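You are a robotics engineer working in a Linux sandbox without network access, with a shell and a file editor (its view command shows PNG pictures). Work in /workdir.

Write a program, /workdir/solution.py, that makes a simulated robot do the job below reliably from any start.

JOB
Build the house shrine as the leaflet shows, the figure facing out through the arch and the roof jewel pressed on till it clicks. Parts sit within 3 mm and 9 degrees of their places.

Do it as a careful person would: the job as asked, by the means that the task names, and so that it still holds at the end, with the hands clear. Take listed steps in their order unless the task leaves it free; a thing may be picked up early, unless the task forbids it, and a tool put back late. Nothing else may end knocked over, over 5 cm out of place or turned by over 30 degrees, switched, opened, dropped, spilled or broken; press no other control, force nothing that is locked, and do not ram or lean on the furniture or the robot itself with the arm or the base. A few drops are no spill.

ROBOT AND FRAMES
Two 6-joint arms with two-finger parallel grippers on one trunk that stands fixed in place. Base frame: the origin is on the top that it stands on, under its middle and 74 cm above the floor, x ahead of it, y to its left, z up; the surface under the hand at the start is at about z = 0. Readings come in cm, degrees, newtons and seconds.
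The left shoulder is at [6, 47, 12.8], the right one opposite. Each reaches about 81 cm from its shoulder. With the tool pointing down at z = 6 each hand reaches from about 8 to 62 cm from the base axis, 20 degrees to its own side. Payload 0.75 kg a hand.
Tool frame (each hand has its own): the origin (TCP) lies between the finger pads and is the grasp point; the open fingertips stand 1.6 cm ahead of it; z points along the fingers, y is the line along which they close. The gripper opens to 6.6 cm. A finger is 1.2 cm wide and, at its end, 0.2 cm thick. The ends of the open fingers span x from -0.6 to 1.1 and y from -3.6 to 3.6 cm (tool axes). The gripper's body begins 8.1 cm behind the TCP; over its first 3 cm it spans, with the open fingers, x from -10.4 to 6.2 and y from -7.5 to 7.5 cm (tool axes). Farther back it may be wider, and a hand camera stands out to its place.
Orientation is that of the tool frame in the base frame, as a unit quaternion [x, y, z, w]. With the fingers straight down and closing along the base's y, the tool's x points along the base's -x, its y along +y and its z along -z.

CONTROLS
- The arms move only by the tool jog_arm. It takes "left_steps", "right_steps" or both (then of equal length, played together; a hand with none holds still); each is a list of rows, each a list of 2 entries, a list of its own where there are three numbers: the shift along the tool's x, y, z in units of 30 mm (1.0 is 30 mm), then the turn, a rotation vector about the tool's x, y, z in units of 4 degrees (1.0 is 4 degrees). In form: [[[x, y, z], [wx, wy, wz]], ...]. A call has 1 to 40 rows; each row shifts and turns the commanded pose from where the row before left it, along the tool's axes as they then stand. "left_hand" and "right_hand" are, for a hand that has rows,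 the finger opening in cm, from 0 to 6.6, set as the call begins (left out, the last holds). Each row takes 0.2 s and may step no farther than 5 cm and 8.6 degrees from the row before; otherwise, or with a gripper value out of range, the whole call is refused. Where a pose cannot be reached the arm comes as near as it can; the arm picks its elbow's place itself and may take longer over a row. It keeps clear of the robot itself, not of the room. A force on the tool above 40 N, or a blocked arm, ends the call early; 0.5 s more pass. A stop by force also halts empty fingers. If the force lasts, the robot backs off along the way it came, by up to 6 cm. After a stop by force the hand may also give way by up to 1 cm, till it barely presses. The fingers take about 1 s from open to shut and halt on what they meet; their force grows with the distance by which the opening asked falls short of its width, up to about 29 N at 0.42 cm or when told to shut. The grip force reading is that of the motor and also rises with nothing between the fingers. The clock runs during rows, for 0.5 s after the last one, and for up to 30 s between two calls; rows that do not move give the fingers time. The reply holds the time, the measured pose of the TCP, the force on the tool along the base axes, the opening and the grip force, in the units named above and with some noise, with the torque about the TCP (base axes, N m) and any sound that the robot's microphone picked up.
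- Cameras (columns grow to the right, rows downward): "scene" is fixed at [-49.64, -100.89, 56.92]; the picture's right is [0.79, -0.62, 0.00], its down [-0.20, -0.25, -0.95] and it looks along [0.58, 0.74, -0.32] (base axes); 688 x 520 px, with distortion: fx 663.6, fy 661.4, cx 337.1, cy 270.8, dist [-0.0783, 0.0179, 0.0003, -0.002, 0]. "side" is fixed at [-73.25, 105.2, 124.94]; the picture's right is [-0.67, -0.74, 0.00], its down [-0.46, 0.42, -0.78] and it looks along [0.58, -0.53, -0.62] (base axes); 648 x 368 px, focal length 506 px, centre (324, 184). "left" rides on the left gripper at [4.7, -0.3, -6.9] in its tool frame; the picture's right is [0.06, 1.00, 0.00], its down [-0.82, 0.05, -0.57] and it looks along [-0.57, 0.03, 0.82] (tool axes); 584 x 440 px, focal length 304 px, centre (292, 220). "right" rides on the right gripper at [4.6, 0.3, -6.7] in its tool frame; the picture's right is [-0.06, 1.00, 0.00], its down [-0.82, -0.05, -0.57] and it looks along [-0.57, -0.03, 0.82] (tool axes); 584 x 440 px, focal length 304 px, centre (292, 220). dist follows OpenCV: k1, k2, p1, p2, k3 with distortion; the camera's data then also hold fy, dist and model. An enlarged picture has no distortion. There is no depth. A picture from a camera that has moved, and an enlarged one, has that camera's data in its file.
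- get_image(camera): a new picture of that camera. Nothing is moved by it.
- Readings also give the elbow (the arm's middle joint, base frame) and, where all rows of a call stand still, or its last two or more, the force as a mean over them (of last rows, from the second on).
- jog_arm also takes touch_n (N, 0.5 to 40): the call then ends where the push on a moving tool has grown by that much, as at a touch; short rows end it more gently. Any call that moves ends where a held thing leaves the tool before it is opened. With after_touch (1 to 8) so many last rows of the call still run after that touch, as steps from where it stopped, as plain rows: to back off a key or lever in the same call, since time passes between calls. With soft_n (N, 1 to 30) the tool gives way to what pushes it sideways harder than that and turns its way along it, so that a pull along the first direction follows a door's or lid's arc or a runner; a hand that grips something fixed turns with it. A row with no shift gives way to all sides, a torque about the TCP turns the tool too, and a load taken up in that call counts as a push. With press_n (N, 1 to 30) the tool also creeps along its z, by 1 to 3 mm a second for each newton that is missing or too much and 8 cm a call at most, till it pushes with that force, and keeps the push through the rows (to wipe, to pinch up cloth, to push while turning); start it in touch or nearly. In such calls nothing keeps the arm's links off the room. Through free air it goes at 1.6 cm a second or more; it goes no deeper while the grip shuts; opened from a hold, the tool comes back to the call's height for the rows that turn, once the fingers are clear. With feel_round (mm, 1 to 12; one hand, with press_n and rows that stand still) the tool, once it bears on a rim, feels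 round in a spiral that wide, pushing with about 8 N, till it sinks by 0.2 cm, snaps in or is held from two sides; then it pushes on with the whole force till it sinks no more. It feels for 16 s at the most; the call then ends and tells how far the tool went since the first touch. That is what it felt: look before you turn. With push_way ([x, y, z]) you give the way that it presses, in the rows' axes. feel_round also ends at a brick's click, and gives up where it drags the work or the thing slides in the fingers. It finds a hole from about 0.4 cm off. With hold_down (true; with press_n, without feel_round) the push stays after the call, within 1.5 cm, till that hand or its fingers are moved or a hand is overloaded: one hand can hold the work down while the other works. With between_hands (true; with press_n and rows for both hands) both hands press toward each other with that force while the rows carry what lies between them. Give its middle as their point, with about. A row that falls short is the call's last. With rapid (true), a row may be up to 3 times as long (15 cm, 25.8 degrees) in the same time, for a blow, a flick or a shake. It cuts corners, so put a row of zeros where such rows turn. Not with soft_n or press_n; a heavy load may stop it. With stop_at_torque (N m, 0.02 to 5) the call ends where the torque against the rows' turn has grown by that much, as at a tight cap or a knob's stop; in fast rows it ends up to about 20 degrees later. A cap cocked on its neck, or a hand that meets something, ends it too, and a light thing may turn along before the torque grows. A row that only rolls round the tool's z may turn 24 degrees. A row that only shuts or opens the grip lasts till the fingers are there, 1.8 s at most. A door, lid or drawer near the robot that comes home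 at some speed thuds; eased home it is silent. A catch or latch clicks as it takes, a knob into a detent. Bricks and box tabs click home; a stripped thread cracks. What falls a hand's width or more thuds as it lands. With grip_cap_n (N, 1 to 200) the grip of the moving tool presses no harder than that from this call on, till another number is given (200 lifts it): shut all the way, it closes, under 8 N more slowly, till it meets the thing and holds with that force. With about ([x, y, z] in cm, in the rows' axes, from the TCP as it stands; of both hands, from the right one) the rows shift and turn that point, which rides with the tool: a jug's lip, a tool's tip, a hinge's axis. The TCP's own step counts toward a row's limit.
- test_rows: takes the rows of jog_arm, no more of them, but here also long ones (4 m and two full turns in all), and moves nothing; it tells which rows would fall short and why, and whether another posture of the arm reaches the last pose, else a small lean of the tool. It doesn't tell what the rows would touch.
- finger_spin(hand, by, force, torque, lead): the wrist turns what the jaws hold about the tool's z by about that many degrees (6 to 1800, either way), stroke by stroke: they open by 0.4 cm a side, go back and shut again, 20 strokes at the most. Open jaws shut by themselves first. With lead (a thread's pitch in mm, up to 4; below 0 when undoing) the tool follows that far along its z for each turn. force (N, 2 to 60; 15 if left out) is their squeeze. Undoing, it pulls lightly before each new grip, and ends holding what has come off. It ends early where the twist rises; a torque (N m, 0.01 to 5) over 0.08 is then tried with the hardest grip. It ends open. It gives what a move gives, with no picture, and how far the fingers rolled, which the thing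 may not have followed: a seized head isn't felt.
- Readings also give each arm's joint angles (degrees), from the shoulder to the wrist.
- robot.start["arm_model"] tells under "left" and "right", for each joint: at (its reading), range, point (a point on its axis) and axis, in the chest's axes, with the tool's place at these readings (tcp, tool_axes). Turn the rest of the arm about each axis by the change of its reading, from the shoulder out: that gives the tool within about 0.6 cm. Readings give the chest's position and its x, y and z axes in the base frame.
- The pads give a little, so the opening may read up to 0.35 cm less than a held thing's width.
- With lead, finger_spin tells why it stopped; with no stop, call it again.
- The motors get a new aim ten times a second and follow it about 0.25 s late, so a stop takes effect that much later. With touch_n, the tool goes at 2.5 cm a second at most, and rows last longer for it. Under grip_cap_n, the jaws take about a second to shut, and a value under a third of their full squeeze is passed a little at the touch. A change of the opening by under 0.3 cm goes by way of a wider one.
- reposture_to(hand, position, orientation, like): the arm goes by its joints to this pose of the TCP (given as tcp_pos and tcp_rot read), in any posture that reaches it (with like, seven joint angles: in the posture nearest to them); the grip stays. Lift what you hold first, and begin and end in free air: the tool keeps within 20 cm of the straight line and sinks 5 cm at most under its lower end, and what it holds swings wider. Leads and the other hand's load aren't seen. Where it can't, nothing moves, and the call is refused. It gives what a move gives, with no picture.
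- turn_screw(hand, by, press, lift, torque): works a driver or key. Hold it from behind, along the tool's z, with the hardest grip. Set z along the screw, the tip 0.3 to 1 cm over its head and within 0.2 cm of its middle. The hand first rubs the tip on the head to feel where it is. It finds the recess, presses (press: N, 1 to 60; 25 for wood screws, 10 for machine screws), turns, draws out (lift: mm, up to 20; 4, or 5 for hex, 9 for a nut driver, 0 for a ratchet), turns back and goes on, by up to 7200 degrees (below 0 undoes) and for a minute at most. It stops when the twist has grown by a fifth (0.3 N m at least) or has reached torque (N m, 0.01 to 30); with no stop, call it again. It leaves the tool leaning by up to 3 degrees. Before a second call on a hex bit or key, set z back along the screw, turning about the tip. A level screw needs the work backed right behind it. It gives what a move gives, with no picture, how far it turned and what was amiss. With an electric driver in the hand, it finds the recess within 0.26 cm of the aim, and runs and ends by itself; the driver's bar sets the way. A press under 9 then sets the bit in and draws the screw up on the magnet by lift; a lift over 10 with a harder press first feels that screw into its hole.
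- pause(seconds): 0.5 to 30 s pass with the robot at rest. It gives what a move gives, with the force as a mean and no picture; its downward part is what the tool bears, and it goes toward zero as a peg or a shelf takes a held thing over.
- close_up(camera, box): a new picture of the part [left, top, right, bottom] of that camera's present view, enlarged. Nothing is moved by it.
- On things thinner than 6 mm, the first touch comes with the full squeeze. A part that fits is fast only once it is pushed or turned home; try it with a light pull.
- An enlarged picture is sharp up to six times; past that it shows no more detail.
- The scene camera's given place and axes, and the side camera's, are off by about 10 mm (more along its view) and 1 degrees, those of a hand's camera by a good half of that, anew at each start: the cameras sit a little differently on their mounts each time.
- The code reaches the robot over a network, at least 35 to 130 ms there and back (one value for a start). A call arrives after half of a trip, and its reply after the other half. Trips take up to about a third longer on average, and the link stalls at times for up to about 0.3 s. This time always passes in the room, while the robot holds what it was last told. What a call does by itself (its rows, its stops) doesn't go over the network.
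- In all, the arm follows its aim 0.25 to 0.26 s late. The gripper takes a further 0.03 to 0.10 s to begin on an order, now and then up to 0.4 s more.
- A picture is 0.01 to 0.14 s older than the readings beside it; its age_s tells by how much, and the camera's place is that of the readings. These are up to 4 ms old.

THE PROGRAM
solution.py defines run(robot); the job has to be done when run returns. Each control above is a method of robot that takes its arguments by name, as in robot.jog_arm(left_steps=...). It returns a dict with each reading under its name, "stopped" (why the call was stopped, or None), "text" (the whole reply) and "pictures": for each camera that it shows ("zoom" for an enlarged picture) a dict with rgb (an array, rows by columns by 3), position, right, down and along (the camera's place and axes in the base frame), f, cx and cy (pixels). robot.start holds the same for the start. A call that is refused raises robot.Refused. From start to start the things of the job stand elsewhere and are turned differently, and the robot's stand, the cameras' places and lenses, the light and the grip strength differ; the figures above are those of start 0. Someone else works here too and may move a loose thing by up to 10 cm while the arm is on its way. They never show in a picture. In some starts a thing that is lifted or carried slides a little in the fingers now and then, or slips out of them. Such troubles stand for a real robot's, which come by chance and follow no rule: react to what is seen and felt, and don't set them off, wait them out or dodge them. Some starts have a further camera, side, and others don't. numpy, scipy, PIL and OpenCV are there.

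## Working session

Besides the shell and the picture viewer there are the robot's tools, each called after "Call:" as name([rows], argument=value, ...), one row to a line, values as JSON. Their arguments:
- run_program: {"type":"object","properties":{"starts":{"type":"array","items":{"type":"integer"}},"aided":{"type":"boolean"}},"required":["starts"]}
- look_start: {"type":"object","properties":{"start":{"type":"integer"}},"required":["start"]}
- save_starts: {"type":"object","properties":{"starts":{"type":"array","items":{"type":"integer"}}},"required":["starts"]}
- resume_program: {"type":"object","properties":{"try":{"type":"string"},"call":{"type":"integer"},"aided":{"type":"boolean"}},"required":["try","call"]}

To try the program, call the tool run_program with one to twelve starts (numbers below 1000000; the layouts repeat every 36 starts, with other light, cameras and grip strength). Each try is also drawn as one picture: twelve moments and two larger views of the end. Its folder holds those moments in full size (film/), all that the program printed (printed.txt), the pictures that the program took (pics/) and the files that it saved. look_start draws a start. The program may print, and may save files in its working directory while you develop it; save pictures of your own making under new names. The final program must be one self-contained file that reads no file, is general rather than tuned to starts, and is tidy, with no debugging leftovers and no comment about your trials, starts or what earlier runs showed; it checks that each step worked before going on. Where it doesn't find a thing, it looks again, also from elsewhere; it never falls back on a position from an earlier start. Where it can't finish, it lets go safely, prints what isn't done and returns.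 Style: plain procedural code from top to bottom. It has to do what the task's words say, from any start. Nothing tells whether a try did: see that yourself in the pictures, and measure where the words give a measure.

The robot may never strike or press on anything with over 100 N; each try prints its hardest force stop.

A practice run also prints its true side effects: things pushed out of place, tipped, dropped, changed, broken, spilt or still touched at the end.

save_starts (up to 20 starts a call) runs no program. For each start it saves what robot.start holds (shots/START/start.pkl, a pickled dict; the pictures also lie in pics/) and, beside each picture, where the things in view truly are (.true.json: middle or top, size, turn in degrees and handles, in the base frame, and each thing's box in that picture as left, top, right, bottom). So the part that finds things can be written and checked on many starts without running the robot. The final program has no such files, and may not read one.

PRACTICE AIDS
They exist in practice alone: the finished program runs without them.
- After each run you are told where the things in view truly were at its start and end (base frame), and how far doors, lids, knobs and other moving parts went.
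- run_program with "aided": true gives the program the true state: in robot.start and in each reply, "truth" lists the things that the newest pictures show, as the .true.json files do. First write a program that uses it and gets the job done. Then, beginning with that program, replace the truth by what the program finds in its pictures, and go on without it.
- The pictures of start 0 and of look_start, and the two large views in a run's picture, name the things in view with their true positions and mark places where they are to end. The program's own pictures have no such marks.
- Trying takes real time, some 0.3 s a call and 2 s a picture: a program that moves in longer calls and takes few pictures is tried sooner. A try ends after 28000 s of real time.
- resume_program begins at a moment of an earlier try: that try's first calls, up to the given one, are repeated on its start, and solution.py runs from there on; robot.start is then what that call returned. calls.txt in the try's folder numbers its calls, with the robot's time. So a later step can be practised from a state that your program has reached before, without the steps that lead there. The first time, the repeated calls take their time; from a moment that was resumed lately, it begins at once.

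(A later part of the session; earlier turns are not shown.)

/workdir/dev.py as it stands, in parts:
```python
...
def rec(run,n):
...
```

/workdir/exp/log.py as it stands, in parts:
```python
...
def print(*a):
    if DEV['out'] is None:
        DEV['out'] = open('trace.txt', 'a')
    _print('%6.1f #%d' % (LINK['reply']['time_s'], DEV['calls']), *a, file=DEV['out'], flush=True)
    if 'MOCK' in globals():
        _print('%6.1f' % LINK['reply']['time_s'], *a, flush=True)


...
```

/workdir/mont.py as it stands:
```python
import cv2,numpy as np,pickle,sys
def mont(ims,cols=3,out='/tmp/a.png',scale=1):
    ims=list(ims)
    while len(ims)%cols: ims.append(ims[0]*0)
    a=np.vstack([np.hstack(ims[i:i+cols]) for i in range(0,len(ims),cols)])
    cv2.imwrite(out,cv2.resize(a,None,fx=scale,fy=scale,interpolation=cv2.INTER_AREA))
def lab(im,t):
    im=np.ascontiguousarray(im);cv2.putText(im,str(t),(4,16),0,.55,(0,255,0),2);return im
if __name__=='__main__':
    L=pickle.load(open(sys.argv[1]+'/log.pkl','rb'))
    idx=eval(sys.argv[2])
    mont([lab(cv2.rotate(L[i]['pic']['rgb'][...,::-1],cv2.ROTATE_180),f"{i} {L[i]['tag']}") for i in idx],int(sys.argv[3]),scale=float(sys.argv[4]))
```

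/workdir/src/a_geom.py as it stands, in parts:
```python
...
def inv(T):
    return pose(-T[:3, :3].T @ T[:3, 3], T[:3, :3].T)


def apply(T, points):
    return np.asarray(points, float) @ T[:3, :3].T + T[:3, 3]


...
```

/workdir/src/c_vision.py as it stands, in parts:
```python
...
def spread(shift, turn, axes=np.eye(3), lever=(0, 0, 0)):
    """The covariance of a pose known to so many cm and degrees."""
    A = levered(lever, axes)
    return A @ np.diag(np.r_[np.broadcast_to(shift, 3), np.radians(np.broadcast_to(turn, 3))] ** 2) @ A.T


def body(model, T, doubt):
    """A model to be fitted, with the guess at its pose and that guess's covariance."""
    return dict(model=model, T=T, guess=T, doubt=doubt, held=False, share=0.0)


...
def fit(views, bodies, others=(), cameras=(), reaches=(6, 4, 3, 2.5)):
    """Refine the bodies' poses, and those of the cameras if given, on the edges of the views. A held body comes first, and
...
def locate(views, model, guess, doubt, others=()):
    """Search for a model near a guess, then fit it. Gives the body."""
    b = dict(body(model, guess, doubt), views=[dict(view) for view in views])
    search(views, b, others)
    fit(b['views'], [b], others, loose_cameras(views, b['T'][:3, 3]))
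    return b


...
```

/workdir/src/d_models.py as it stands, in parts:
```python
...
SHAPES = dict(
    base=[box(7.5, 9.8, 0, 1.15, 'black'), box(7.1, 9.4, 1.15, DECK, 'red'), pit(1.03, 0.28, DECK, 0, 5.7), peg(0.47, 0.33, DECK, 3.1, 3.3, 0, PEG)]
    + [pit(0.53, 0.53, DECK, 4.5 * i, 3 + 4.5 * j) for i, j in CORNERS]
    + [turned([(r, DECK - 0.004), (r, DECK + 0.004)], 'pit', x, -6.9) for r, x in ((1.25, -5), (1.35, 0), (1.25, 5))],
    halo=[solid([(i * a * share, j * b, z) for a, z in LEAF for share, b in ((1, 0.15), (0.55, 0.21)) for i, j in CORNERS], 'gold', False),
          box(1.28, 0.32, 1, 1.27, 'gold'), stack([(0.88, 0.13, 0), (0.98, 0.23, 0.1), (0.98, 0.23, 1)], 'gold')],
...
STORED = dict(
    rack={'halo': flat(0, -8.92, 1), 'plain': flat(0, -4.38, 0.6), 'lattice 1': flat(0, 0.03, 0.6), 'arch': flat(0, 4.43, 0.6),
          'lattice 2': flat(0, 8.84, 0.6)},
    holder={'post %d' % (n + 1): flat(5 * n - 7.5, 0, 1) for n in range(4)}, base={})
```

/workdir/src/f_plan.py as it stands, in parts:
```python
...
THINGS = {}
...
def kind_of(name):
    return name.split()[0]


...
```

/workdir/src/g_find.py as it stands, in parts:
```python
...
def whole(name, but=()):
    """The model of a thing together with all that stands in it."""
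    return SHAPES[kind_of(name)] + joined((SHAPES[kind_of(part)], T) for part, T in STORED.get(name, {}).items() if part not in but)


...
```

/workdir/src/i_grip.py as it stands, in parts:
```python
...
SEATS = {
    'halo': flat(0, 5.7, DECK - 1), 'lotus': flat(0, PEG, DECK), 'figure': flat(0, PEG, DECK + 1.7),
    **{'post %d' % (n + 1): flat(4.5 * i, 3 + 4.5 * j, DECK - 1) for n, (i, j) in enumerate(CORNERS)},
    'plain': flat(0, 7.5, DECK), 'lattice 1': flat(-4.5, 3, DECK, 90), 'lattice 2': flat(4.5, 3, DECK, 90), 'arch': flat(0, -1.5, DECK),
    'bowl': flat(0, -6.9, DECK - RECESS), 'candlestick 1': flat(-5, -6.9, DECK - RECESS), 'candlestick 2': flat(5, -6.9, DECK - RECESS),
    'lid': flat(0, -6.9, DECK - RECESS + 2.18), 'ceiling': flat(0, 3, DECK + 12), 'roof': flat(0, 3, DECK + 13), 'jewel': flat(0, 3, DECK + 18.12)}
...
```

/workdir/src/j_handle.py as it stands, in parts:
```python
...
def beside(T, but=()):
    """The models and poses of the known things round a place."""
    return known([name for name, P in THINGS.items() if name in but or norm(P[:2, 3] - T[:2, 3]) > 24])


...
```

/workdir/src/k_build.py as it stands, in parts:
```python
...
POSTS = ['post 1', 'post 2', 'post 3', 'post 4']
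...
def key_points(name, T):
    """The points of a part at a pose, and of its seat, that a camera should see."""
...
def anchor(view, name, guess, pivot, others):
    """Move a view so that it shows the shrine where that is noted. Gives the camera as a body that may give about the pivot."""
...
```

View /tmp/a.png

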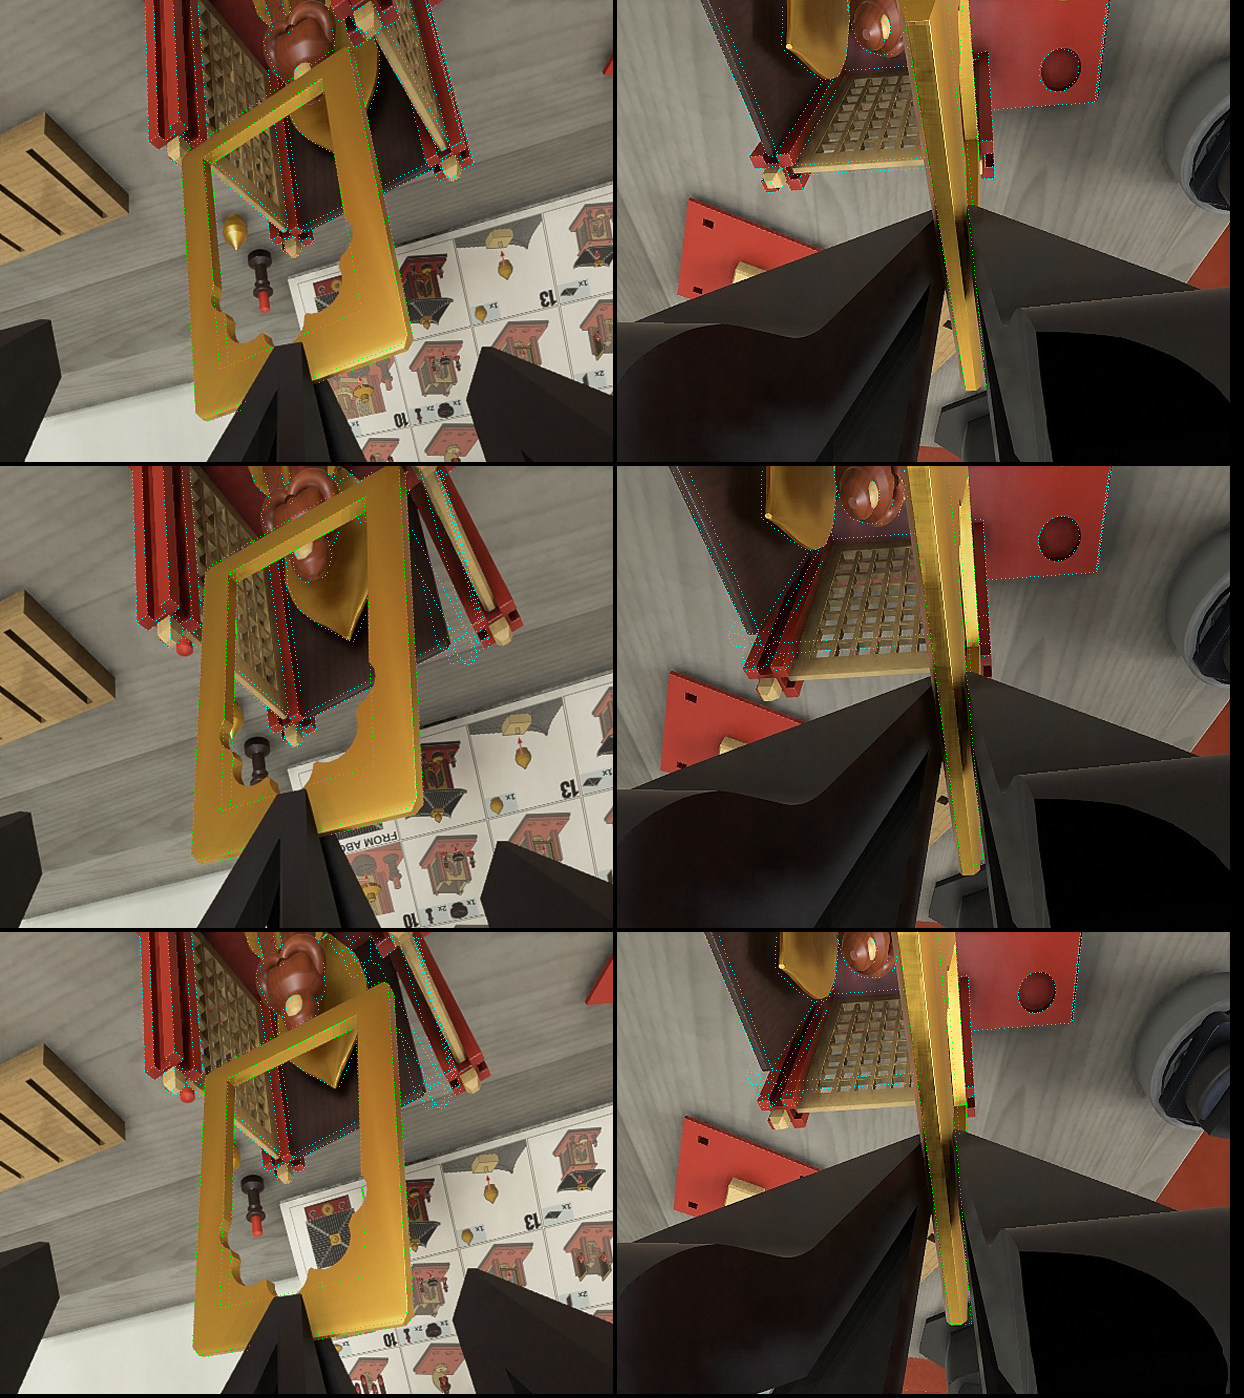

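```bash
cd /workdir; for s in 1046 1049 1051 1054 1057 1058 1071; do echo == $s; grep -A1 -B1 "sink 11.65" runs/029_start$s/trace.txt | grep -v '^--' | sed 's/ sd \[[^]]*\]//; s/  */ /g; s/^[0-9. ]*#[0-9]* //; s/OK.*moved/moved/; s/ fz.*//' | paste - - - | cut -c1-260; done; sed -n '/def miss_of/,/^$/p' exp/log.py
```

```text
== 1046
sink 12.70: 12.71 [ 0.05 0.06 0.27 0.29 -0.19]	sink 11.65: 11.87 [-0.15 -0.01 0.11 0.39 0.1 ]	gauge 55 plain ++ moved [-0. -0.01 0.04 -0.08 0.04 0.05] off [-0.06 -0.08 11.93 0.03 0.43 -0.1 ] [0.02 0.01] [-0.09 -0.05]
sink 12.70: 12.51 [ 0.03 0.03 0. -0.16 -0.13]	sink 11.65: 11.90 [-0.36 -0.05 -0.25 0.68 0.07]	gauge 58 plain ++ moved [ 0.45 0.01 0.03 -0.11 -2.39 -0.01] off [ 0.06 -0.08 11.94 -0.36 -1.71 -0.23] [ 0. -0.05] [ 0.1 -0.08]
sink 12.70: 12.62 [-0.1 -0.15 -0.56 0.1 0.28]	sink 11.65: 11.91 [-0.29 0.02 -0.42 0.33 -0.12]	gauge 61 plain ++ moved [ 0.28 -0.01 0.06 -0.06 -1.56 -0.08] off [-0.01 -0.08 11.97 -0.49 -1.23 -0.09] [0.03 0.06] [ 0.09 -0.07]
sink 12.70: 12.65 [ 0.04 -0.05 -0.08 0.18 0.08]	sink 11.65: 11.70 [ 0.01 0.06 0.33 -0.1 -0.06]	gauge 65 plain +- moved [-0.01 -0.03 0.01 -0.05 0.13 -0.05] off [-0.06 -0.04 11.72 0.29 0.03 0.76] [0.03 0.07] [ 0.12 -0.05]
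sink 12.70: 12.77 [-0.02 -0.1 0.09 0.51 0.07]	sink 11.65: 11.72 [-0.01 0.03 -0.05 0.23 -0.06]	gauge 74 lattice 1 ++ moved [ 0.08 0.02 -0.03 0.14 -0.13 0.01] off [ 0.06 0.06 11.68 0.09 0.1 -0.29] [-0.01 0.05] [0.06 0.01]
sink 12.70: 12.79 [ 0.02 0.01 0.23 0.47 -0.03]	sink 11.65: 11.34 [ 0.03 0.06 -0.03 0.15 0.05]	gauge 82 lattice 2 ++ moved [ 0.06 0.07 -0.04 0.5 -0.11 0.02] off [ 0.1 0.07 11.29 0.47 0.03 0.17] [ 0.12 -0.01] [ 0.08 -0.1 ]
sink 12.70: 12.60 [ 0.03 0.07 0.48 0.54 -0.16]	sink 11.65: 11.64 [-0.07 -0. 0.28 0.5 0.21]	gauge 90 arch ++ moved [ 0.01 0.02 0. 0.12 0.16 -0.05] off [-0.02 0.02 11.65 0.4 0.66 0.02] [ 0.07 -0.01] [ 0.09 -0.05]
== 1049
sink 12.70: 12.76 [ 0.01 0.03 -0.43 -0.5 -0.2 ]	sink 11.65: 11.57 [ 0.09 -0.06 -0.2 -0.41 0.36]	gauge 55 plain ++ moved [ 0.03 -0.02 0. -0.14 -0.21 -0.05] off [ 0.1 -0.07 11.57 -0.34 -0.62 -0.13] [-0. -0.07] [ 0.09 -0.02]
sink 12.70: 12.77 [-0. 0.03 0.28 0.24 -0.03]	sink 11.65: 11.50 [ 0.01 0.04 0.4 0.46 -0.06]	gauge 63 lattice 1 ++ moved [-0.05 -0.01 0.01 -0.1 0.1 0.04] off [-0.03 0.01 11.5 0.3 0.56 -0.32] [-0.05 -0.02] [ 0.01 -0.02]
sink 12.70: 12.65 [-0.06 -0.09 -0.36 -0.64 -0.23]	sink 11.65: 11.66 [-0.03 -0.1 -0.12 -0.46 -0.41]	gauge 71 lattice 2 ++ moved [-0.01 -0.08 -0.04 -0.31 0.02 -0.07] off [-0.06 -0.11 11.61 -0.43 -0.44 -0.77] [ 0.03 -0. ] [ 0. -0.12]
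sink 12.70: 12.67 [ 0.02 0.04 0.08 -0.04 0.16]	sink 11.65: 11.56 [0.06 0.11 0.43 0.12 0.04]	gauge 79 arch ++ moved [-0.05 -0.03 -0.02 -0.04 0.09 -0.02] off [-0.02 0.05 11.56 0.4 0.21 0.13] [-0.02 -0.02] [-0.01 -0.04]
== 1051
sink 12.70: 12.78 [-0.05 -0.04 0.09 0.12 -0.28]	sink 11.65: 11.50 [-0. 0.1 -0. -0.24 0.02]	gauge 53 plain ++ moved [-0.04 -0. 0.1 -0.07 0.31 0.17] off [ 0.03 0.02 11.62 -0.07 0.07 0.6 ] [0.08 0.1 ] [-0. 0.05]
sink 12.70: 13.13 [ 0.06 -0.01 0.03 0.06 -0.25]	sink 11.65: 11.43 [ 0.12 0.07 -0.18 -0.54 -0.1 ]	gauge 61 lattice 1 ++ moved [ 0.02 -0. -0.08 -0.1 0.06 -0.05] off [ 0.15 0.08 11.35 -0.28 -0.48 0.96] [0.05 0.06] [-0.12 0.01]
sink 12.70: 12.60 [ 0.07 0.06 0.38 0.35 -0.37]	sink 11.65: 11.61 [-0.01 -0.04 -0.01 0.19 0.16]	gauge 69 lattice 2 ++ moved [-0. -0. 0.03 0.05 0. -0.03] off [ 0.06 -0.07 11.62 0.04 0.2 0.11] [0.03 0. ] [ 0.06 -0.03]
sink 12.70: 12.65 [ 0. -0.07 0.28 0.51 0.05]	sink 11.65: 11.79 [0. 0.08 0.36 0.43 0.26]	gauge 77 arch ++ moved [-0.01 0.02 0.02 0.1 0.05 0.07] off [ 0.03 0.09 11.82 0.47 0.49 0.09] [0.01 0.05] [0.09 0.07]
== 1054
sink 12.70: 12.67 [ 0. 0.02 -0.1 -0.42 -0.3 ]	sink 11.65: 11.35 [-0.07 -0.03 -0.09 0.14 0.24]	gauge 59 plain ++ moved [-0. 0.02 0.01 0.11 0.01 -0.03] off [-0.07 -0.01 11.35 0.01 0.16 -0.14] [-0.11 -0.03] [-0.04 0.02]
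sink 12.70: 12.54 [-0.02 -0. 0.24 0.02 -0.09]	sink 11.65: 11.86 [ 0.05 -0.01 0.12 0.04 -0.11]	gauge 67 lattice 1 ++ moved [ 0. 0.01 -0.01 0.03 -0.06 -0.05] off [ 0.02 0. 11.85 0.15 -0.02 -0.21] [-0.04 -0.01] [-0.08 -0.06]
sink 12.70: 12.83 [ 0.11 -0.05 -0.69 -0.86 0.27]	sink 11.65: 11.65 [ 0.05 -0.09 -0.42 -0.61 -0.37]	gauge 76 lattice 2 ++ moved [ 0.02 -0.02 -0.03 0.04 0.05 -0.07] off [ 0.02 -0.05 11.61 -0.38 -0.56 0.11] [ 0.12 -0.03] [-0.03 -0.06]
sink 12.70: 12.69 [-0.03 0.09 0.04 0.14 -0.02]	sink 11.65: 11.81 [ 0.01 0.09 0.23 0.26 -0.01]	gauge 84 arch ++ moved [-0.06 -0.11 0.02 -0.25 0.33 -0.13] off [-0.11 -0.04 11.83 -0.03 0.59 -0.28] [-0.07 -0.04] [-0.05 -0.01]
sink 12.70: 12.84 [ 0.05 -0.1 -0.38 -0.25 0.03]	sink 11.65: 11.69 [ 0.06 -0.02 -0.14 0.22 0.02]	gauge 88 arch ++ moved [ 0. 0.02 0.01 0.06 0.01 -0.02] off [-0.03 -0.05 11.71 -0.08 0.24 -0.05] [-0.05 -0.07] [-0.07 -0.02]
== 1057
sink 12.70: 12.57 [ 0.08 0.02 -0.3 -0.16 -0.3 ]	sink 11.65: 11.46 [-0.13 0.06 -0.18 -0.26 -0.11]	gauge 55 plain ++ moved [0.03 0.01 0.01 0.02 0.04 0.03] off [-0.1 0.03 11.47 -0.16 -0.22 0.3 ] [-0.04 0.14] [0.1 0. ]
sink 12.70: 12.62 [0.03 0.03 0.07 0.43 0.07]	sink 11.65: 11.46 [-0.08 0.07 0.16 0.17 0.18]	gauge 64 lattice 1 ++ moved [ 0.05 0.03 -0.02 0.12 -0.16 -0.01] off [-0.02 0.08 11.43 0.28 0.01 0.33] [0.02 0.09] [ 0. -0.04]
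sink 12.70: 12.79 [ 0.02 -0.13 -0.22 -0.09 -0.16]	sink 11.65: 11.42 [ 0.06 -0.13 -0.49 -0.42 0.13]	gauge 72 lattice 2 ++ moved [-0.01 -0.04 -0.02 -0.09 0.19 0.12] off [ 0.07 -0.13 11.39 -0.58 -0.22 0.36] [ 0.1 -0.07] [ 0.09 -0.21]
sink 12.70: 12.81 [0.01 0.03 0.27 0.24 0.02]	sink 11.65: 11.46 [-0.08 -0.11 -0.08 -0.05 0.11]	gauge 80 arch ++ moved [-1.54 0.02 0.04 -0.13 8.24 -0.24] off [-1.66 -0.14 11.5 -0.11 8.18 1.14] [0.08 0.04] [ 0.05 -0.09]
sink 12.70: 12.66 [-0.05 0.01 0.51 0.46 0.14]	sink 11.65: 11.28 [-0.02 -0.04 0.12 -0.15 0.04]	gauge 83 arch ++ moved [-0.04 -0. 0.01 0.03 0.05 0.02] off [-0.19 -0.07 11.29 0.16 -0.11 0.06] [-0.07 0.07] [ 0.2 -0.02]
sink 12.70: 13.06 [ 0.09 0.04 0.02 0.05 -0.01]	sink 11.65: 11.49 [ 0.01 -0. -0.25 -0.33 0.13]	gauge 86 arch ++ moved [ 0.05 -0.04 -0.02 0.06 -0.27 -0.03] off [ 0.08 -0.08 11.46 -0.19 -0.6 0.36] [-0.06 0.06] [ 0.14 -0. ]
== 1058
sink 12.70: 12.76 [-0.03 0.09 0.24 0.11 0.11]	sink 11.65: 11.58 [-0.05 0.02 -0.07 -0.32 -0.09]	gauge 57 plain ++ moved [ 0.01 -0.02 -0.02 -0. -0.02 0.04] off [ 0.01 -0.01 11.55 -0.07 -0.34 0.3 ] [0.04 0.15] [0.06 0.07]
sink 12.70: 12.93 [ 0.06 -0.09 -0.52 -0.29 0.04]	sink 11.65: 11.53 [ 0.06 0.06 -0.52 -0.75 -0.18]	gauge 65 lattice 1 ++ moved [ 0.05 0. 0.01 -0.02 -0.16 0.03] off [ 0.13 0.04 11.54 -0.54 -0.91 0.56] [0.11 0.12] [0.03 0.09]
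sink 12.70: 12.72 [-0.05 0.05 0.32 0.49 0.03]	sink 11.65: 11.46 [ 0. 0.07 0.01 0.21 -0.14]	gauge 73 lattice 2 ++ moved [ 0.09 0.05 -0.08 0.46 -0.2 0.01] off [ 0.22 0.08 11.38 0.47 0.01 0.18] [0.13 0.08] [0.07 0.03]
sink 12.70: 12.68 [ 0.05 0.04 0.31 0.08 -0.29]	sink 11.65: 11.59 [-0.04 0.01 0.11 -0.02 0.23]	gauge 81 arch ++ moved [-0.05 -0.04 -0.03 -0.1 -0.02 -0.11] off [-0.01 -0.06 11.56 0.02 -0.04 -0.18] [ 0.02 -0. ] [ 0.02 -0.02]
== 1071
sink 12.70: 12.67 [ 0.03 -0.08 0.09 0.1 0.2 ]	sink 11.65: 11.51 [-0.01 0.02 -0.02 -0.14 0.06]	gauge 55 plain ++ moved [ 0.01 -0.01 -0.02 0.06 -0.01 0.03] off [ 0.08 0. 11.5 0.04 -0.15 -0.14] [ 0.01 -0.01] [ 0.1 -0.04]
sink 12.70: 12.72 [-0.04 0.08 0.32 0.63 0.12]	sink 11.65: 11.84 [ 0.01 0.03 -0.06 0.35 -0.1 ]	gauge 63 lattice 1 ++ moved [ 0.01 0. -0.09 -0.12 -0.11 0.02] off [-0.01 0.01 11.75 -0.18 0.24 -0.36] [-0.09 0. ] [-0.02 0.02]
sink 12.70: 12.88 [ 0.08 0.03 0.22 -0.09 0.18]	sink 11.65: 11.67 [-0.04 0.01 -0.26 -0.04 -0.17]	gauge 72 lattice 2 ++ moved [ 0.06 -0.03 0. -0.19 -0.16 -0.01] off [ 0.09 0.03 11.67 -0.45 -0.2 -0.27] [ 0.06 -0.02] [ 0.08 -0.03]
sink 12.70: 12.82 [ 0.01 -0.06 0.44 0.99 -0.2 ]	sink 11.65: 11.63 [-0. -0.06 0.28 0.75 0.24]	gauge 80 arch ++ moved [ 0.03 0.01 0. -0.02 0.04 -0.05] off [ 0.05 -0.02 11.65 0.26 0.79 -0.07] [ 0.01 -0.06] [0.02 0.04]
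def miss_of(h, goal):
    point, tool = ARM[h]['stance']['point'], ARM[h]['tool']
    R = THINGS['base'][:3, :3] if 'base' in THINGS else np.eye(3)
    return np.r_[(apply(tool, point) - apply(goal, point)) @ R, np.degrees(between(goal, tool)[3:]) @ R]
```

```bash
cd /workdir; sed -n 28,105p exp/log.py; sed -n '/= plain/,/= lattice 1/p' runs/029_start1046/trace.txt | sed 's/ sd \[[^]]*\]//; s/  */ /g' | cut -c1-200 | head -70
```

```text
            if k == 'jog_arm' and (r['stopped'] or any('sound' in l or 'hear' in l or 'click' in l or 'thud' in l for l in extra)):
                print('   !!', (r['stopped'] or '')[:90], [l for l in extra if 'heard' in l])
                DEV['score'] += '!' if r['stopped'] else '~'
            if k == 'jog_arm' and 'out of reach' in r['text']:
                print('   ?? short', [l[:200] for l in extra if 'out of reach' in l], [np.round(ARM[h]['q']) for h in SIDE])
                DEV['score'] += '?'
            return r
        return f


def slim(v):
    return {k: (cv2.imencode('.jpg', x, [1, 93, cv2.IMWRITE_JPEG_SAMPLING_FACTOR, cv2.IMWRITE_JPEG_SAMPLING_FACTOR_444])[1] if k == 'img' else x)
            for k, x in v.items() if k not in ('layers', 'hand')}


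def state():
    return dict(ARM=ARM, SHOULDER=SHOULDER, THINGS=THINGS, STORED=STORED, ROOM=ROOM, SEEN=SEEN, LOST=LOST, calls=DEV['calls'])


def checkpoint(tag):
    pickle.dump(state(), open('state_%s.pkl' % tag.replace(' ', ''), 'wb'))
    if 'MOCK' in globals():
        pickle.dump(MOCK.__dict__, open('mock_%s.pkl' % tag.replace(' ', ''), 'wb'))
    print('CHECKPOINT', tag, 'cpu %.0f' % time.process_time())


def load_state(path):
    S = pickle.load(open(path, 'rb'))
    for h in SIDE:
        ARM[h].update(S['ARM'][h])
        SHOULDER[h][:] = S['SHOULDER'][h]
    for k in ('THINGS', 'STORED', 'ROOM', 'SEEN', 'LOST'):
        globals()[k].clear()
        globals()[k].update(S[k])
    DEV['calls'] = S['calls']


def record(kind, **data):
    DEV['n'] += 1
    os.makedirs('rec', exist_ok=True)
    pickle.dump(dict(data, kind=kind), open('rec/%03d_%s_%s.pkl' % (DEV['n'], kind, data.get('name', '').replace(' ', '')), 'wb'))
    return DEV['n']


def wrapped(name):
    def put_in(f):
        inner = globals()[name]
        globals()[name] = lambda *a, **k: f(inner, *a, **k)
    return put_in


def miss_of(h, goal):
    point, tool = ARM[h]['stance']['point'], ARM[h]['tool']
    R = THINGS['base'][:3, :3] if 'base' in THINGS else np.eye(3)
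    return np.r_[(apply(tool, point) - apply(goal, point)) @ R, np.degrees(between(goal, tool)[3:]) @ R]


@wrapped('gauge')
def _(inner, name, views, guess, doubt, held, least, yaws=(0,)):
    before, vs, seen = pickle.dumps(state()), [dict(slim(v), hands=[T for _, T in v['hand']]) for v in views], {}
    old = globals()['fit']

    def spy(views, bodies, *a):
        C = old(views, bodies, *a)
        seen.update(part=bodies[0], C=C, views=views, bodies=bodies)
        return C
    globals()['fit'] = spy
    T = inner(name, views, guess, doubt, held, least, yaws)
    globals()['fit'] = old
    n = record('gauge', name=name, views=vs, guess=guess, doubt=doubt, yaws=yaws, held=held, least=least, state=before, T=T)
    part, marks = seen['part'], ''.join('+' if v.get('anchored') else '-' for v in views)
    if len(seen['bodies']) > 1:
        B, seat = inv(THINGS['base']), seat_of(name)
        off = between(B @ seat, B @ nearest_turn(name, part['T'], seat)) * DEG
        tops = [apply(B @ THINGS[s], (0, 0, 13))[:2] - SEATS[s][:2, 3] for s in PANELS.get(name, [])]
        print('  gauge', n, name, marks, 'OK' if T is not None else 'LOW', '%.2f' % part['share'], np.round(part['counts'][:, 0] / np.maximum(part['counts'][:, 1], 1), 2),
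              'moved', between(B @ guess, B @ part['T']) * DEG, 'off', off, 'sd', np.sqrt(np.diag(seen['C'])[:3]) * 10, *tops)
    else:
 937.4 #396 ===== plain
 950.8 #400 sight 52 plain right True share 0.65 suits 0.45 [ 0.22 0.06 -0.09 -0.05 0.06 -0.97]
 952.3 #401 poise 1 [-0.03 -0.17 2.73 -3.07 -3.07 -0.46] q [ 49. -26. 138. -36. 55. 67.]
 953.9 #402 sink 1.70: 1.63 [-0.06 -0.06 -2. -1.54 -0.25] fz 0.5
 955.5 #403 sink 0.60: 0.59 [ 0.01 0.02 -0.33 -0.41 -0.09] fz 1.4
 957.0 #404 sink -0.01: 0.04 [ 0.04 0.01 0.42 0.39 -0.07] fz 1.2
 959.0 #405 grasped plain right gap 0.39 33.0 tilt 36
 975.0 #411 gauge 53 plain ++ OK 0.84 [0.85 0.83] moved [ 0.3 -0.13 -0.07 0.41 -1.26 0.58] off [ 0.45 -0.17 14.05 0.11 -1.77 1.55] [ 0.01 -0.01] [ 0.11 -0.11]
 979.4 #413 poise 2 [0.1 0.08 2.99 1.17 0.67 0.2 ] q [ 54. 23. 54. 29. 78. -52.]
 981.2 #414 sink 13.00: 13.01 [0.03 0.01 0.62 0.15 0.14] fz 1.6
 983.0 #415 sink 13.00: 13.02 [-0.12 0.03 0.62 0.33 0.07] fz 0.0
 984.8 #416 sink 13.00: 13.11 [-0.05 0.04 0.51 0.43 -0.07] fz -0.7
 991.0 #420 gauge 54 plain +++ OK 0.81 [0.84 0.8 0.76] moved [ 0.01 -0.02 -0.02 -0.03 0.02 0.06] off [-0.02 -0.06 13.01 0.3 0.45 -0.21] [ 0.02 -0.02] [ 0.06 -0.11]
 995.7 #421 sink 12.70: 12.71 [ 0.05 0.06 0.27 0.29 -0.19] fz 1.7
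 998.5 #422 sink 11.65: 11.87 [-0.15 -0.01 0.11 0.39 0.1 ] fz 4.3
 998.5 #424 gauge 55 plain ++ OK 0.81 [0.81 0.81] moved [-0. -0.01 0.04 -0.08 0.04 0.05] off [-0.06 -0.08 11.93 0.03 0.43 -0.1 ] [0.02 0.01] [-0.09 -0.05]
1001.8 #425 sink 11.56: 11.91 [-0.25 -0.04 0.04 0.61 0.09] fz 6.4
1003.3 #426 sink 11.41: 11.85 [-0.32 -0.03 0. 0.72 0.2 ] fz 6.7
1003.3 #426 >> feed_panel False
1003.3 #426 >> insert False
1005.1 #429 gauge 56 plain +- OK 0.86 [0.89 0.81] moved [ 0.24 0.1 0.1 0.47 -1.41 -0.28] off [-0.01 0.1 14.02 0.55 -0.97 -0.91] [ 0.01 -0.05] [ 0.07 -0.05]
1009.4 #431 poise 2 [-0. 0.15 2.58 0.73 0.51 -0.17] q [ 54. 23. 56. 31. 77. -53.]
1011.1 #432 sink 13.00: 13.21 [-0.19 -0.13 0.43 0.15 0.42] fz 0.2
1012.9 #433 sink 13.00: 12.93 [ 0.12 0.13 0.2 -0.12 -0.36] fz 1.3
1014.6 #434 sink 13.00: 12.97 [ 0.04 0.12 0.19 0.14 -0.25] fz 0.1
1014.6 #436 gauge 57 plain ++ OK 0.92 [0.98 0.8 ] moved [ 0.01 -0.04 0.05 0.21 -0.01 0.18] off [ 0.05 -0.04 13.03 0.4 0.14 0.4 ] [0. 0.02] [ 0.08 -0.05]
1017.8 #437 sink 12.70: 12.51 [ 0.03 0.03 0. -0.16 -0.13] fz 1.8
1020.6 #438 sink 11.65: 11.90 [-0.36 -0.05 -0.25 0.68 0.07] fz 9.4
1020.6 #440 gauge 58 plain ++ OK 0.88 [0.94 0.79] moved [ 0.45 0.01 0.03 -0.11 -2.39 -0.01] off [ 0.06 -0.08 11.94 -0.36 -1.71 -0.23] [ 0. -0.05] [ 0.1 -0.08]
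1020.6 #440 >> feed_panel False
1020.6 #440 >> insert False
1029.2 #444 gauge 59 plain +- OK 0.78 [0.78 0.78] moved [ 0.39 -0.14 -0.12 -0.81 -0.37 0.38] off [ 0.53 -0.14 13.75 -1.13 -2.43 0.62] [ 0.02 -0.04] [ 0.07 -0.1 ]
1033.7 #446 poise 2 [0.06 0.1 2.49 0.64 0.23 0.07] q [ 53. 22. 59. 33. 73. -55.]
1035.5 #447 sink 13.00: 13.41 [-0.05 -0.07 0.47 0.1 0.19] fz 0.9
1037.2 #448 sink 13.00: 12.77 [-0.01 0.1 0.15 0.09 -0.18] fz 1.2
1039.0 #449 sink 13.00: 13.10 [-0.07 0.06 0.27 0.18 -0.15] fz 1.3
1045.2 #453 gauge 60 plain ++- OK 0.82 [0.77 0.92 0.75] moved [-0.33 0.09 0.05 0.12 0.47 0.17] off [-0.41 0.06 13. 0.15 0.61 0.31] [ 0.05 -0.03] [ 0.08 -0.12]
1049.6 #454 sink 12.70: 12.62 [-0.1 -0.15 -0.56 0.1 0.28] fz 1.4
1052.4 #455 sink 11.65: 11.91 [-0.29 0.02 -0.42 0.33 -0.12] fz 7.3
1052.4 #457 gauge 61 plain ++ OK 0.83 [0.87 0.76] moved [ 0.28 -0.01 0.06 -0.06 -1.56 -0.08] off [-0.01 -0.08 11.97 -0.49 -1.23 -0.09] [0.03 0.06] [ 0.09 -0.07]
1055.6 #458 sink 11.61: 11.83 [-0.39 -0.16 -1.11 -0.07 0.04] fz 7.6
1057.2 #459 sink 11.51: 11.83 [-0.38 -0.13 -0.96 -0.09 -0.01] fz 6.9
1058.7 #460 sink 11.36: 11.45 [-0.36 -0.22 -1.25 -0.12 -0.05] fz 6.9
1058.7 #462 gauge 62 plain ++ OK 0.86 [0.87 0.83] moved [ 1.46 -0. 0.15 -0.25 -7.84 0.1 ] off [ 1.13 -0.3 11.6 -1.52 -7.96 0.43] [0.03 0.07] [ 0.03 -0.1 ]
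1058.7 #462 >> feed_panel False
1058.7 #462 >> insert False
1062.5 #465 gauge 63 plain +- OK 0.92 [0.94 0.88] moved [ 0.02 -0.01 0.05 0.18 -0.35 -0.4 ] off [ 1.16 -0.27 14.62 -1.08 -8.23 -0.92] [0.02 0.01] [ 0.05 -0.03]
1067.3 #468 poise 3 [-0.08 -0.09 2.42 -0.06 0.09 -0.06] q [ 51. 18. 69. 45. 66. -65.]
1069.1 #469 sink 13.00: 13.09 [-0.08 -0.12 -0.02 -0.06 0.18] fz 1.7
1070.9 #470 sink 13.00: 12.81 [-0.01 0.03 0.02 -0.17 -0.27] fz 1.4
1072.7 #471 sink 13.00: 12.82 [-0.13 -0.07 0.04 0.11 0.27] fz 1.5
1072.7 #473 gauge 64 plain +- OK 0.90 [0.91 0.9 ] moved [ 0.02 0. 0.02 0.06 -0.06 -0.1 ] off [-0.18 -0.11 12.84 0.1 0.05 -0.12] [ 0.01 -0.02] [ 0.11 -0.02]
1076.6 #474 sink 12.70: 12.65 [ 0.04 -0.05 -0.08 0.18 0.08] fz 1.4
1079.3 #475 sink 11.65: 11.70 [ 0.01 0.06 0.33 -0.1 -0.06] fz 2.2
1079.3 #477 gauge 65 plain +- OK 0.86 [0.84 0.9 ] moved [-0.01 -0.03 0.01 -0.05 0.13 -0.05] off [-0.06 -0.04 11.72 0.29 0.03 0.76] [0.03 0.07] [ 0.12 -0.05]
1083.0 #478 sink 11.36: 11.44 [-0. 0.01 0.22 0.04 -0.23] fz 0.8
1083.0 #480 gauge 66 plain +- OK 0.85 [0.83 0.9 ] moved [-0.01 -0.02 0. -0.01 -0.01 -0.02] off [-0.07 -0.03 11.45 0.21 0.03 0.32] [0.03 0. ] [ 0.12 -0.08]
1086.3 #481 sink 11.10: 11.16 [-0.03 -0.04 0.2 0.04 -0.24] fz 1.4
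1087.9 #482 sink 10.81: 10.82 [-0.04 -0.09 0.2 0.04 -0.21] fz 1.2
1087.9 #484 gauge 67 plain +- OK 0.88 [0.89 0.87] moved [ 0.04 0.05 -0.06 0.23 -0.16 -0.05] off [-0.04 -0.05 10.77 0.43 -0.13 0.48] [0.01 0.01] [ 0.14 -0.09]
1091.7 #485 sink 9.46: 10.03 [-0.15 -0.05 0.65 0.25 0.18] fz 0.5
1093.5 #486 sink 8.73: 8.59 [-0.01 -0.1 -0.24 -0.02 0.01] fz 0.2
1093.5 #488 gauge 68 plain ++ OK 0.93 [0.97 0.86] moved [-0.04 0.08 -0.08 0.11 0.17 -0.09] off [-0.09 0.04 8.52 -0.13 0.15 0.3 ] [ 0.01 -0.1 ] [ 0.13 -0.14]
1097.1 #489 sink 7.21: 7.40 [ 0.1 0.08 -0.02 -0.15 -0.25] fz 1.3
1098.8 #490 sink 6.10: 6.05 [-0.04 0.04 0.26 0.23 0.02] fz 1.9
1100.6 #491 sink 4.75: 4.74 [-0.12 0.05 0.19 0.33 0.13] fz 0.8
1102.4 #492 sink 3.44: 3.47 [ 0.08 0.02 0.09 -0.37 -0.15] fz 1.5
1104.2 #493 sink 2.17: 2.17 [-0.02 -0.01 0.05 -0.16 0.22] fz 2.0
1105.9 #494 sink 0.87: 0.86 [-0.12 -0.02 -0.04 0.06 0.09] fz 0.9
1105.9 #494 >> feed_panel True
```

```bash
cd /workdir; cat > t.py <<'E'
import sys
from dev import *
import dev, time
def posts(run,n):
    R=rec(run,n); name=R['name']; base=THINGS['base']
    others,pivot=beside(base,['base',name]+list(STORED['base'])),key_points(name,R['guess'])[-4:].mean(0)
    cams=[anchor(v,name,R['guess'],pivot,others) for v in R['views']]
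    P=R['T'] if R['T'] is not None else R['guess']
    views=[v for v in R['views'] if v['anchored']]
    out=[]
    if not views: return R,'none'
    for p in POSTS:
        T=base@SEATS[p]
        rest=others+[(whole('base',[name,p]),base),(SHAPES[kind_of(name)],P)]
        t=time.time()
        b=locate(views,SHAPES['post'],T,spread(0.03,(3.5,3.5,1.5),lever=(0,0,1)),rest)
        top=apply(inv(base)@b['T'],(0,0,13))[:2]-SEATS[p][:2,3]
        c=body(SHAPES['post'],T,spread(0.03,(.5,.5,1.5)));fit([dict(v) for v in views],[c],rest)
        out.append('%s %.2f/%.2f(%d)'%(np.round(top,1),b['share'],c['share'],c['counts'][:,1].sum()))
    return R,' '.join(out)
for run in sys.argv[1:]:
    for f in sorted(glob.glob(f'runs/{run}/rec/*_gauge_arch*')+glob.glob(f'runs/{run}/rec/*_gauge_ceil*')+glob.glob(f'runs/{run}/rec/*_gauge_plain*')):
        n=int(os.path.basename(f)[:3]); R,s=posts(run,n); print(run[-4:],n,R['name'][:4],''.join('+' if v['anchored'] else '-' for v in R['views']),s,flush=True)
E
(OMP_NUM_THREADS=1 python t.py 029_start1057 > /tmp/o1 &  OMP_NUM_THREADS=1 python t.py 029_start1046 > /tmp/o2; wait); cat /tmp/o1 /tmp/o2
```

```text
1057 53 plai ++ [-0. -0.] 0.97/0.95(156) [-0.  0.] 0.92/0.99(67) [-0. -0.] 0.95/0.94(101) [0. 0.] 0.00/0.00(0)
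1057 54 plai +++ [-0.  0.] 0.96/0.96(292) [0. 0.] 0.98/0.98(211) [-0.1  0. ] 0.93/0.96(110) [0. 0.] 0.00/0.00(0)
1057 55 plai ++ [-0.   0.1] 0.97/0.96(192) [0.1 0.1] 0.98/0.99(141) [-0.1  0. ] 0.91/0.92(132) [0. 0.] 0.00/0.00(0)
1057 56 plai ++ [-0.  0.] 0.96/0.98(205) [0.1 0.1] 1.00/0.98(131) [-0.  0.] 0.94/0.94(149) [0. 0.] 0.00/0.00(0)
1057 57 plai ++ [-0. -0.] 0.97/0.97(231) [ 0.1 -0. ] 1.00/1.00(133) [-0. -0.] 0.93/0.93(161) [0. 0.] 0.00/0.00(0)
1057 58 plai ++ [-0.   0.3] 0.98/0.71(301) [0.1 0.3] 0.95/0.45(263) [-0. -0.] 0.94/0.93(131) [0. 0.] 0.00/0.00(0)
1057 59 plai ++ [0.  0.2] 0.91/0.73(417) [0.1 0.2] 0.93/0.93(144) [-0.   0.2] 0.95/0.88(76) [0. 0.] 0.00/0.00(0)
1057 60 plai +++ [-0.   0.1] 0.96/0.96(788) [0. 0.] 0.94/0.94(447) [-0.  0.] 0.96/0.95(447) [ 0.3 -0.3] 1.00/1.00(87)
1057 78 arch ++ [ 0.1 -0. ] 0.94/0.93(157) [0.1 0. ] 0.94/0.92(62) [ 0.1 -0. ] 0.98/0.97(115) [ 0.1 -0. ] 0.98/0.98(49)
1057 79 arch +++ [0. 0.] 0.98/0.98(334) [0.1 0. ] 0.92/0.93(160) [0.1 0. ] 0.97/0.96(206) [ 0.1 -0. ] 0.94/0.94(215)
1057 80 arch ++ [-1.5  0.1] 0.94/0.35(304) [ 0.1 -0. ] 0.97/0.97(106) [-0.5  0. ] 0.82/0.63(49) [ 0.1 -0. ] 0.96/0.93(187)
1057 81 arch ++ [-1.4  0. ] 0.97/0.47(261) [ 0.  -0.1] 0.95/0.94(90) [-0.2 -0. ] 0.59/0.30(97) [ 0.  -0.1] 0.94/0.94(168)
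1057 82 arch ++ [-1.4  0.1] 0.95/0.48(260) [ 0.  -0.1] 0.93/0.95(93) [-0.2  0. ] 0.53/0.36(105) [ 0.1 -0. ] 0.93/0.94(165)
1057 83 arch ++ [-1.4  0. ] 0.93/0.43(283) [ 0.1 -0.1] 0.95/0.97(106) [-0.2  0. ] 0.61/0.42(100) [ 0.2 -0. ] 0.95/0.93(170)
1057 84 arch ++ [-1.3  0. ] 0.90/0.50(178) [0.1 0. ] 0.98/1.00(84) [-1.4  0. ] 0.86/0.47(127) [ 0.  -0.1] 0.98/0.97(64)
1057 85 arch +++ [-1.4  0. ] 0.87/0.43(171) [0.1 0. ] 0.97/0.95(103) [-1.4  0. ] 0.86/0.41(205) [ 0.1 -0.1] 0.96/0.96(228)
1057 86 arch ++ [-1.4  0. ] 0.81/0.46(94) [0.1 0.2] 1.00/0.62(24) [-0.1  0. ] 0.49/0.43(89) [0.1 0. ] 0.97/0.97(153)
1057 87 arch ++ [-1.4 -0. ] 0.77/0.44(97) [0.1 0.2] 1.00/0.55(20) [-0.1  0.1] 0.46/0.41(98) [0.  0.1] 0.96/0.94(157)
1057 88 arch ++ [-0.3 -0.9] 0.62/0.48(85) [0.1 0.2] 0.92/0.42(35) [-0.1  0.1] 0.41/0.36(111) [0.1 0. ] 0.92/0.93(147)
1057 89 arch ++ [-1.4  0.1] 0.94/0.42(155) [0.1 0.2] 0.98/0.69(58) [-1.4  0. ] 0.79/0.34(183) [0.  0.1] 0.93/0.93(132)
1057 90 arch ++ [-1.4 -0. ] 0.95/0.37(180) [0.1 0.1] 1.00/0.61(40) [-1.5 -0. ] 0.86/0.37(264) [ 0.1 -0.1] 0.96/0.97(129)
1057 113 ceil +- [-0.  -0.2] 0.60/0.50(6) [0.1 0. ] 0.80/0.78(177) [-0.2  0.1] 1.00/1.00(10) [ 0.1 -0. ] 0.98/0.96(115)
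1057 114 ceil ++- [-0.3 -0. ] 0.80/0.00(0) [ 0. -0.] 0.76/0.77(202) [-1.5  0.2] 0.95/0.40(228) [ 0. -0.] 0.95/0.94(310)
1057 115 ceil +- [0. 0.] 0.00/0.00(0) [ 0. -0.] 0.03/0.03(17) [-1.5  0.2] 0.93/0.34(184) [ 0.3 -0. ] 0.98/0.60(162)
1057 116 ceil +- [-0.4 -0. ] 0.74/0.56(16) [ 0.2 -0. ] 0.64/0.52(27) [-1.5  0.3] 0.92/0.50(222) [ 0.2 -0. ] 0.93/0.47(185)
1057 117 ceil +- [-0.4 -0. ] 0.80/0.00(0) [ 0.1 -0. ] 0.38/0.41(27) [-1.6  0.3] 0.93/0.39(226) [ 0.1 -0. ] 0.95/0.97(191)
1057 118 ceil +- [0. 0.] 0.00/0.00(0) [-0.  0.] 0.01/0.01(18) [-1.8  0.2] 0.93/0.32(171) [0.2 0.2] 0.93/0.94(151)
1057 119 ceil +- [0. 0.] 0.00/0.00(0) [-0.1  0. ] 0.10/0.06(19) [-1.8  0.3] 0.94/0.30(170) [0.2 0.2] 0.94/0.97(148)
1046 53 plai ++ [ 0.  -0.1] 0.77/0.72(123) [ 0.1 -0.1] 0.99/0.96(72) [ 0.1 -0. ] 0.84/0.97(27) [ 0.1 -0.1] 0.94/0.47(264)
1046 54 plai +++ [ 0. -0.] 0.87/0.81(303) [ 0. -0.] 0.95/0.94(230) [ 0. -0.] 0.97/0.75(32) [ 0.1 -0.1] 0.94/0.46(280)
1046 55 plai ++ [ 0. -0.] 0.97/0.96(135) [-0.1 -0. ] 0.96/0.90(175) [0. 0.] 0.94/0.93(56) [ 0. -0.] 0.00/0.00(0)
1046 56 plai +- [ 0.  -0.1] 0.95/0.93(113) [-0. -0.] 0.96/0.96(176) [-0. -0.] 0.00/0.00(0) [ 0. -0.] 0.00/0.00(0)
1046 57 plai ++ [ 0. -0.] 0.98/0.98(114) [0. 0.] 0.96/0.95(173) [ 0.1 -0. ] 0.96/0.92(25) [ 0. -0.] 0.00/0.00(0)
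1046 58 plai ++ [ 0.  -0.1] 0.99/0.98(126) [ 0.1 -0. ] 0.99/0.97(170) [ 0.1 -0. ] 0.93/0.95(40) [ 0. -0.] 0.00/0.00(0)
1046 59 plai +- [ 0.  -0.1] 0.92/0.93(142) [ 0.1 -0.1] 0.84/0.86(157) [-0. -0.] 0.88/0.88(107) [-0.  -0.1] 0.90/0.92(247)
1046 60 plai ++- [ 0. -0.] 0.95/0.93(251) [ 0.  -0.1] 0.87/0.85(362) [ 0. -0.] 0.90/0.92(89) [ 0. -0.] 0.97/0.89(255)
1046 61 plai ++ [ 0.1 -0. ] 0.98/0.97(121) [ 0. -0.] 0.90/0.90(201) [ 0.1 -0. ] 1.00/1.00(13) [ 0. -0.] 0.00/0.00(0)
1046 62 plai ++ [0.1 0. ] 0.98/0.94(137) [ 1.1 -0.2] 0.97/0.37(170) [ 0.1 -0. ] 0.91/0.90(10) [ 0. -0.] 0.00/0.00(0)
1046 63 plai +- [ 0. -0.] 0.96/0.96(99) [ 0.  -0.1] 0.80/0.81(187) [-0. -0.] 0.00/0.00(0) [ 0. -0.] 0.00/0.00(0)
1046 64 plai +- [ 0. -0.] 0.98/0.97(106) [0.1 0. ] 0.90/0.90(199) [-0. -0.] 0.00/0.00(0) [ 0. -0.] 0.00/0.00(0)
1046 65 plai +- [0.  0.1] 0.95/0.98(110) [ 0.1 -0. ] 0.92/0.92(199) [-0. -0.] 0.00/0.00(0) [ 0. -0.] 0.00/0.00(0)
1046 66 plai +- [0. 0.] 0.96/0.97(113) [ 0.1 -0.1] 0.92/0.91(203) [-0. -0.] 0.00/0.00(0) [ 0. -0.] 0.00/0.00(0)
1046 67 plai +- [ 0. -0.] 0.95/0.96(123) [ 0.1 -0.1] 0.93/0.93(199) [-0. -0.] 0.00/0.00(0) [ 0. -0.] 0.00/0.00(0)
1046 68 plai ++ [ 0.1 -0.1] 0.99/0.98(164) [ 0.1 -0.1] 0.93/0.93(201) [0.1 0. ] 0.94/0.88(90) [ 0. -0.] 0.00/0.00(0)
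1046 69 plai ++ [-0.5  0. ] 0.97/0.28(175) [-0.  -0.1] 0.69/0.39(351) [ 0. -0.] 0.96/0.97(269) [ 0. -0.] 0.00/0.00(0)
1046 70 plai ++ [ 0.  -0.1] 0.97/0.97(261) [ 0. -0.] 0.92/0.90(215) [ 0.1 -0. ] 0.97/0.98(306) [ 0. -0.] 0.00/0.00(0)
1046 88 arch ++ [ 0. -0.] 0.97/0.90(183) [0. 0.] 0.93/0.94(81) [ 0. -0.] 0.98/0.97(137) [ 0.  -0.1] 0.95/0.95(65)
1046 89 arch +++ [0.1 0. ] 0.96/0.92(193) [0.  0.1] 0.95/0.93(83) [ 0.1 -0. ] 0.96/0.95(243) [ 0. -0.] 0.98/0.98(204)
1046 90 arch ++ [-0.   0.1] 0.94/0.94(128) [-0. -0.] 0.00/0.00(0) [ 0.1 -0. ] 0.94/0.96(124) [ 0.  -0.1] 0.97/0.97(151)
1046 91 arch ++ [-0.   0.1] 0.92/0.94(130) [-0. -0.] 0.00/0.00(0) [ 0.1 -0.1] 0.95/0.95(138) [ 0.1 -0.1] 0.97/0.96(163)
1046 92 arch ++ [-0.   0.1] 0.95/0.95(130) [-0. -0.] 0.00/0.00(0) [ 0.  -0.1] 0.96/0.95(170) [ 0.1 -0.1] 0.90/0.87(185)
1046 93 arch ++ [ 0. -0.] 0.83/0.86(101) [ 0.1 -0. ] 0.91/0.92(135) [0.  0.1] 0.91/0.77(251) [ 0.  -0.1] 0.79/0.43(275)
1046 94 arch ++ [0. 0.] 0.86/0.87(187) [0.1 0. ] 0.90/0.88(123) [ 0. -0.] 0.90/0.69(345) [ 0.1 -0.1] 0.81/0.77(182)
1046 116 ceil +- [-0.2 -1.1] 0.60/0.00(0) [ 0. -0.] 0.77/0.78(150) [0.1 0. ] 1.00/1.00(11) [ 0.1 -0.1] 0.95/0.95(115)
1046 117 ceil ++- [-0.1 -0. ] 0.45/0.46(16) [-0. -0.] 0.76/0.78(156) [ 0. -0.] 0.83/0.81(180) [ 0. -0.] 0.94/0.96(276)
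1046 118 ceil ++ [-0.  0.] 0.37/0.37(9) [-0.  0.] 0.00/0.00(0) [ 0.1 -0.1] 0.74/0.75(151) [0. 0.] 0.99/0.99(115)
1046 119 ceil +- [-0.  0.] 0.50/0.50(8) [-0.  0.] 0.00/0.00(0) [ 0.1 -0. ] 0.76/0.76(140) [ 0.1 -0. ] 0.96/0.97(117)
```

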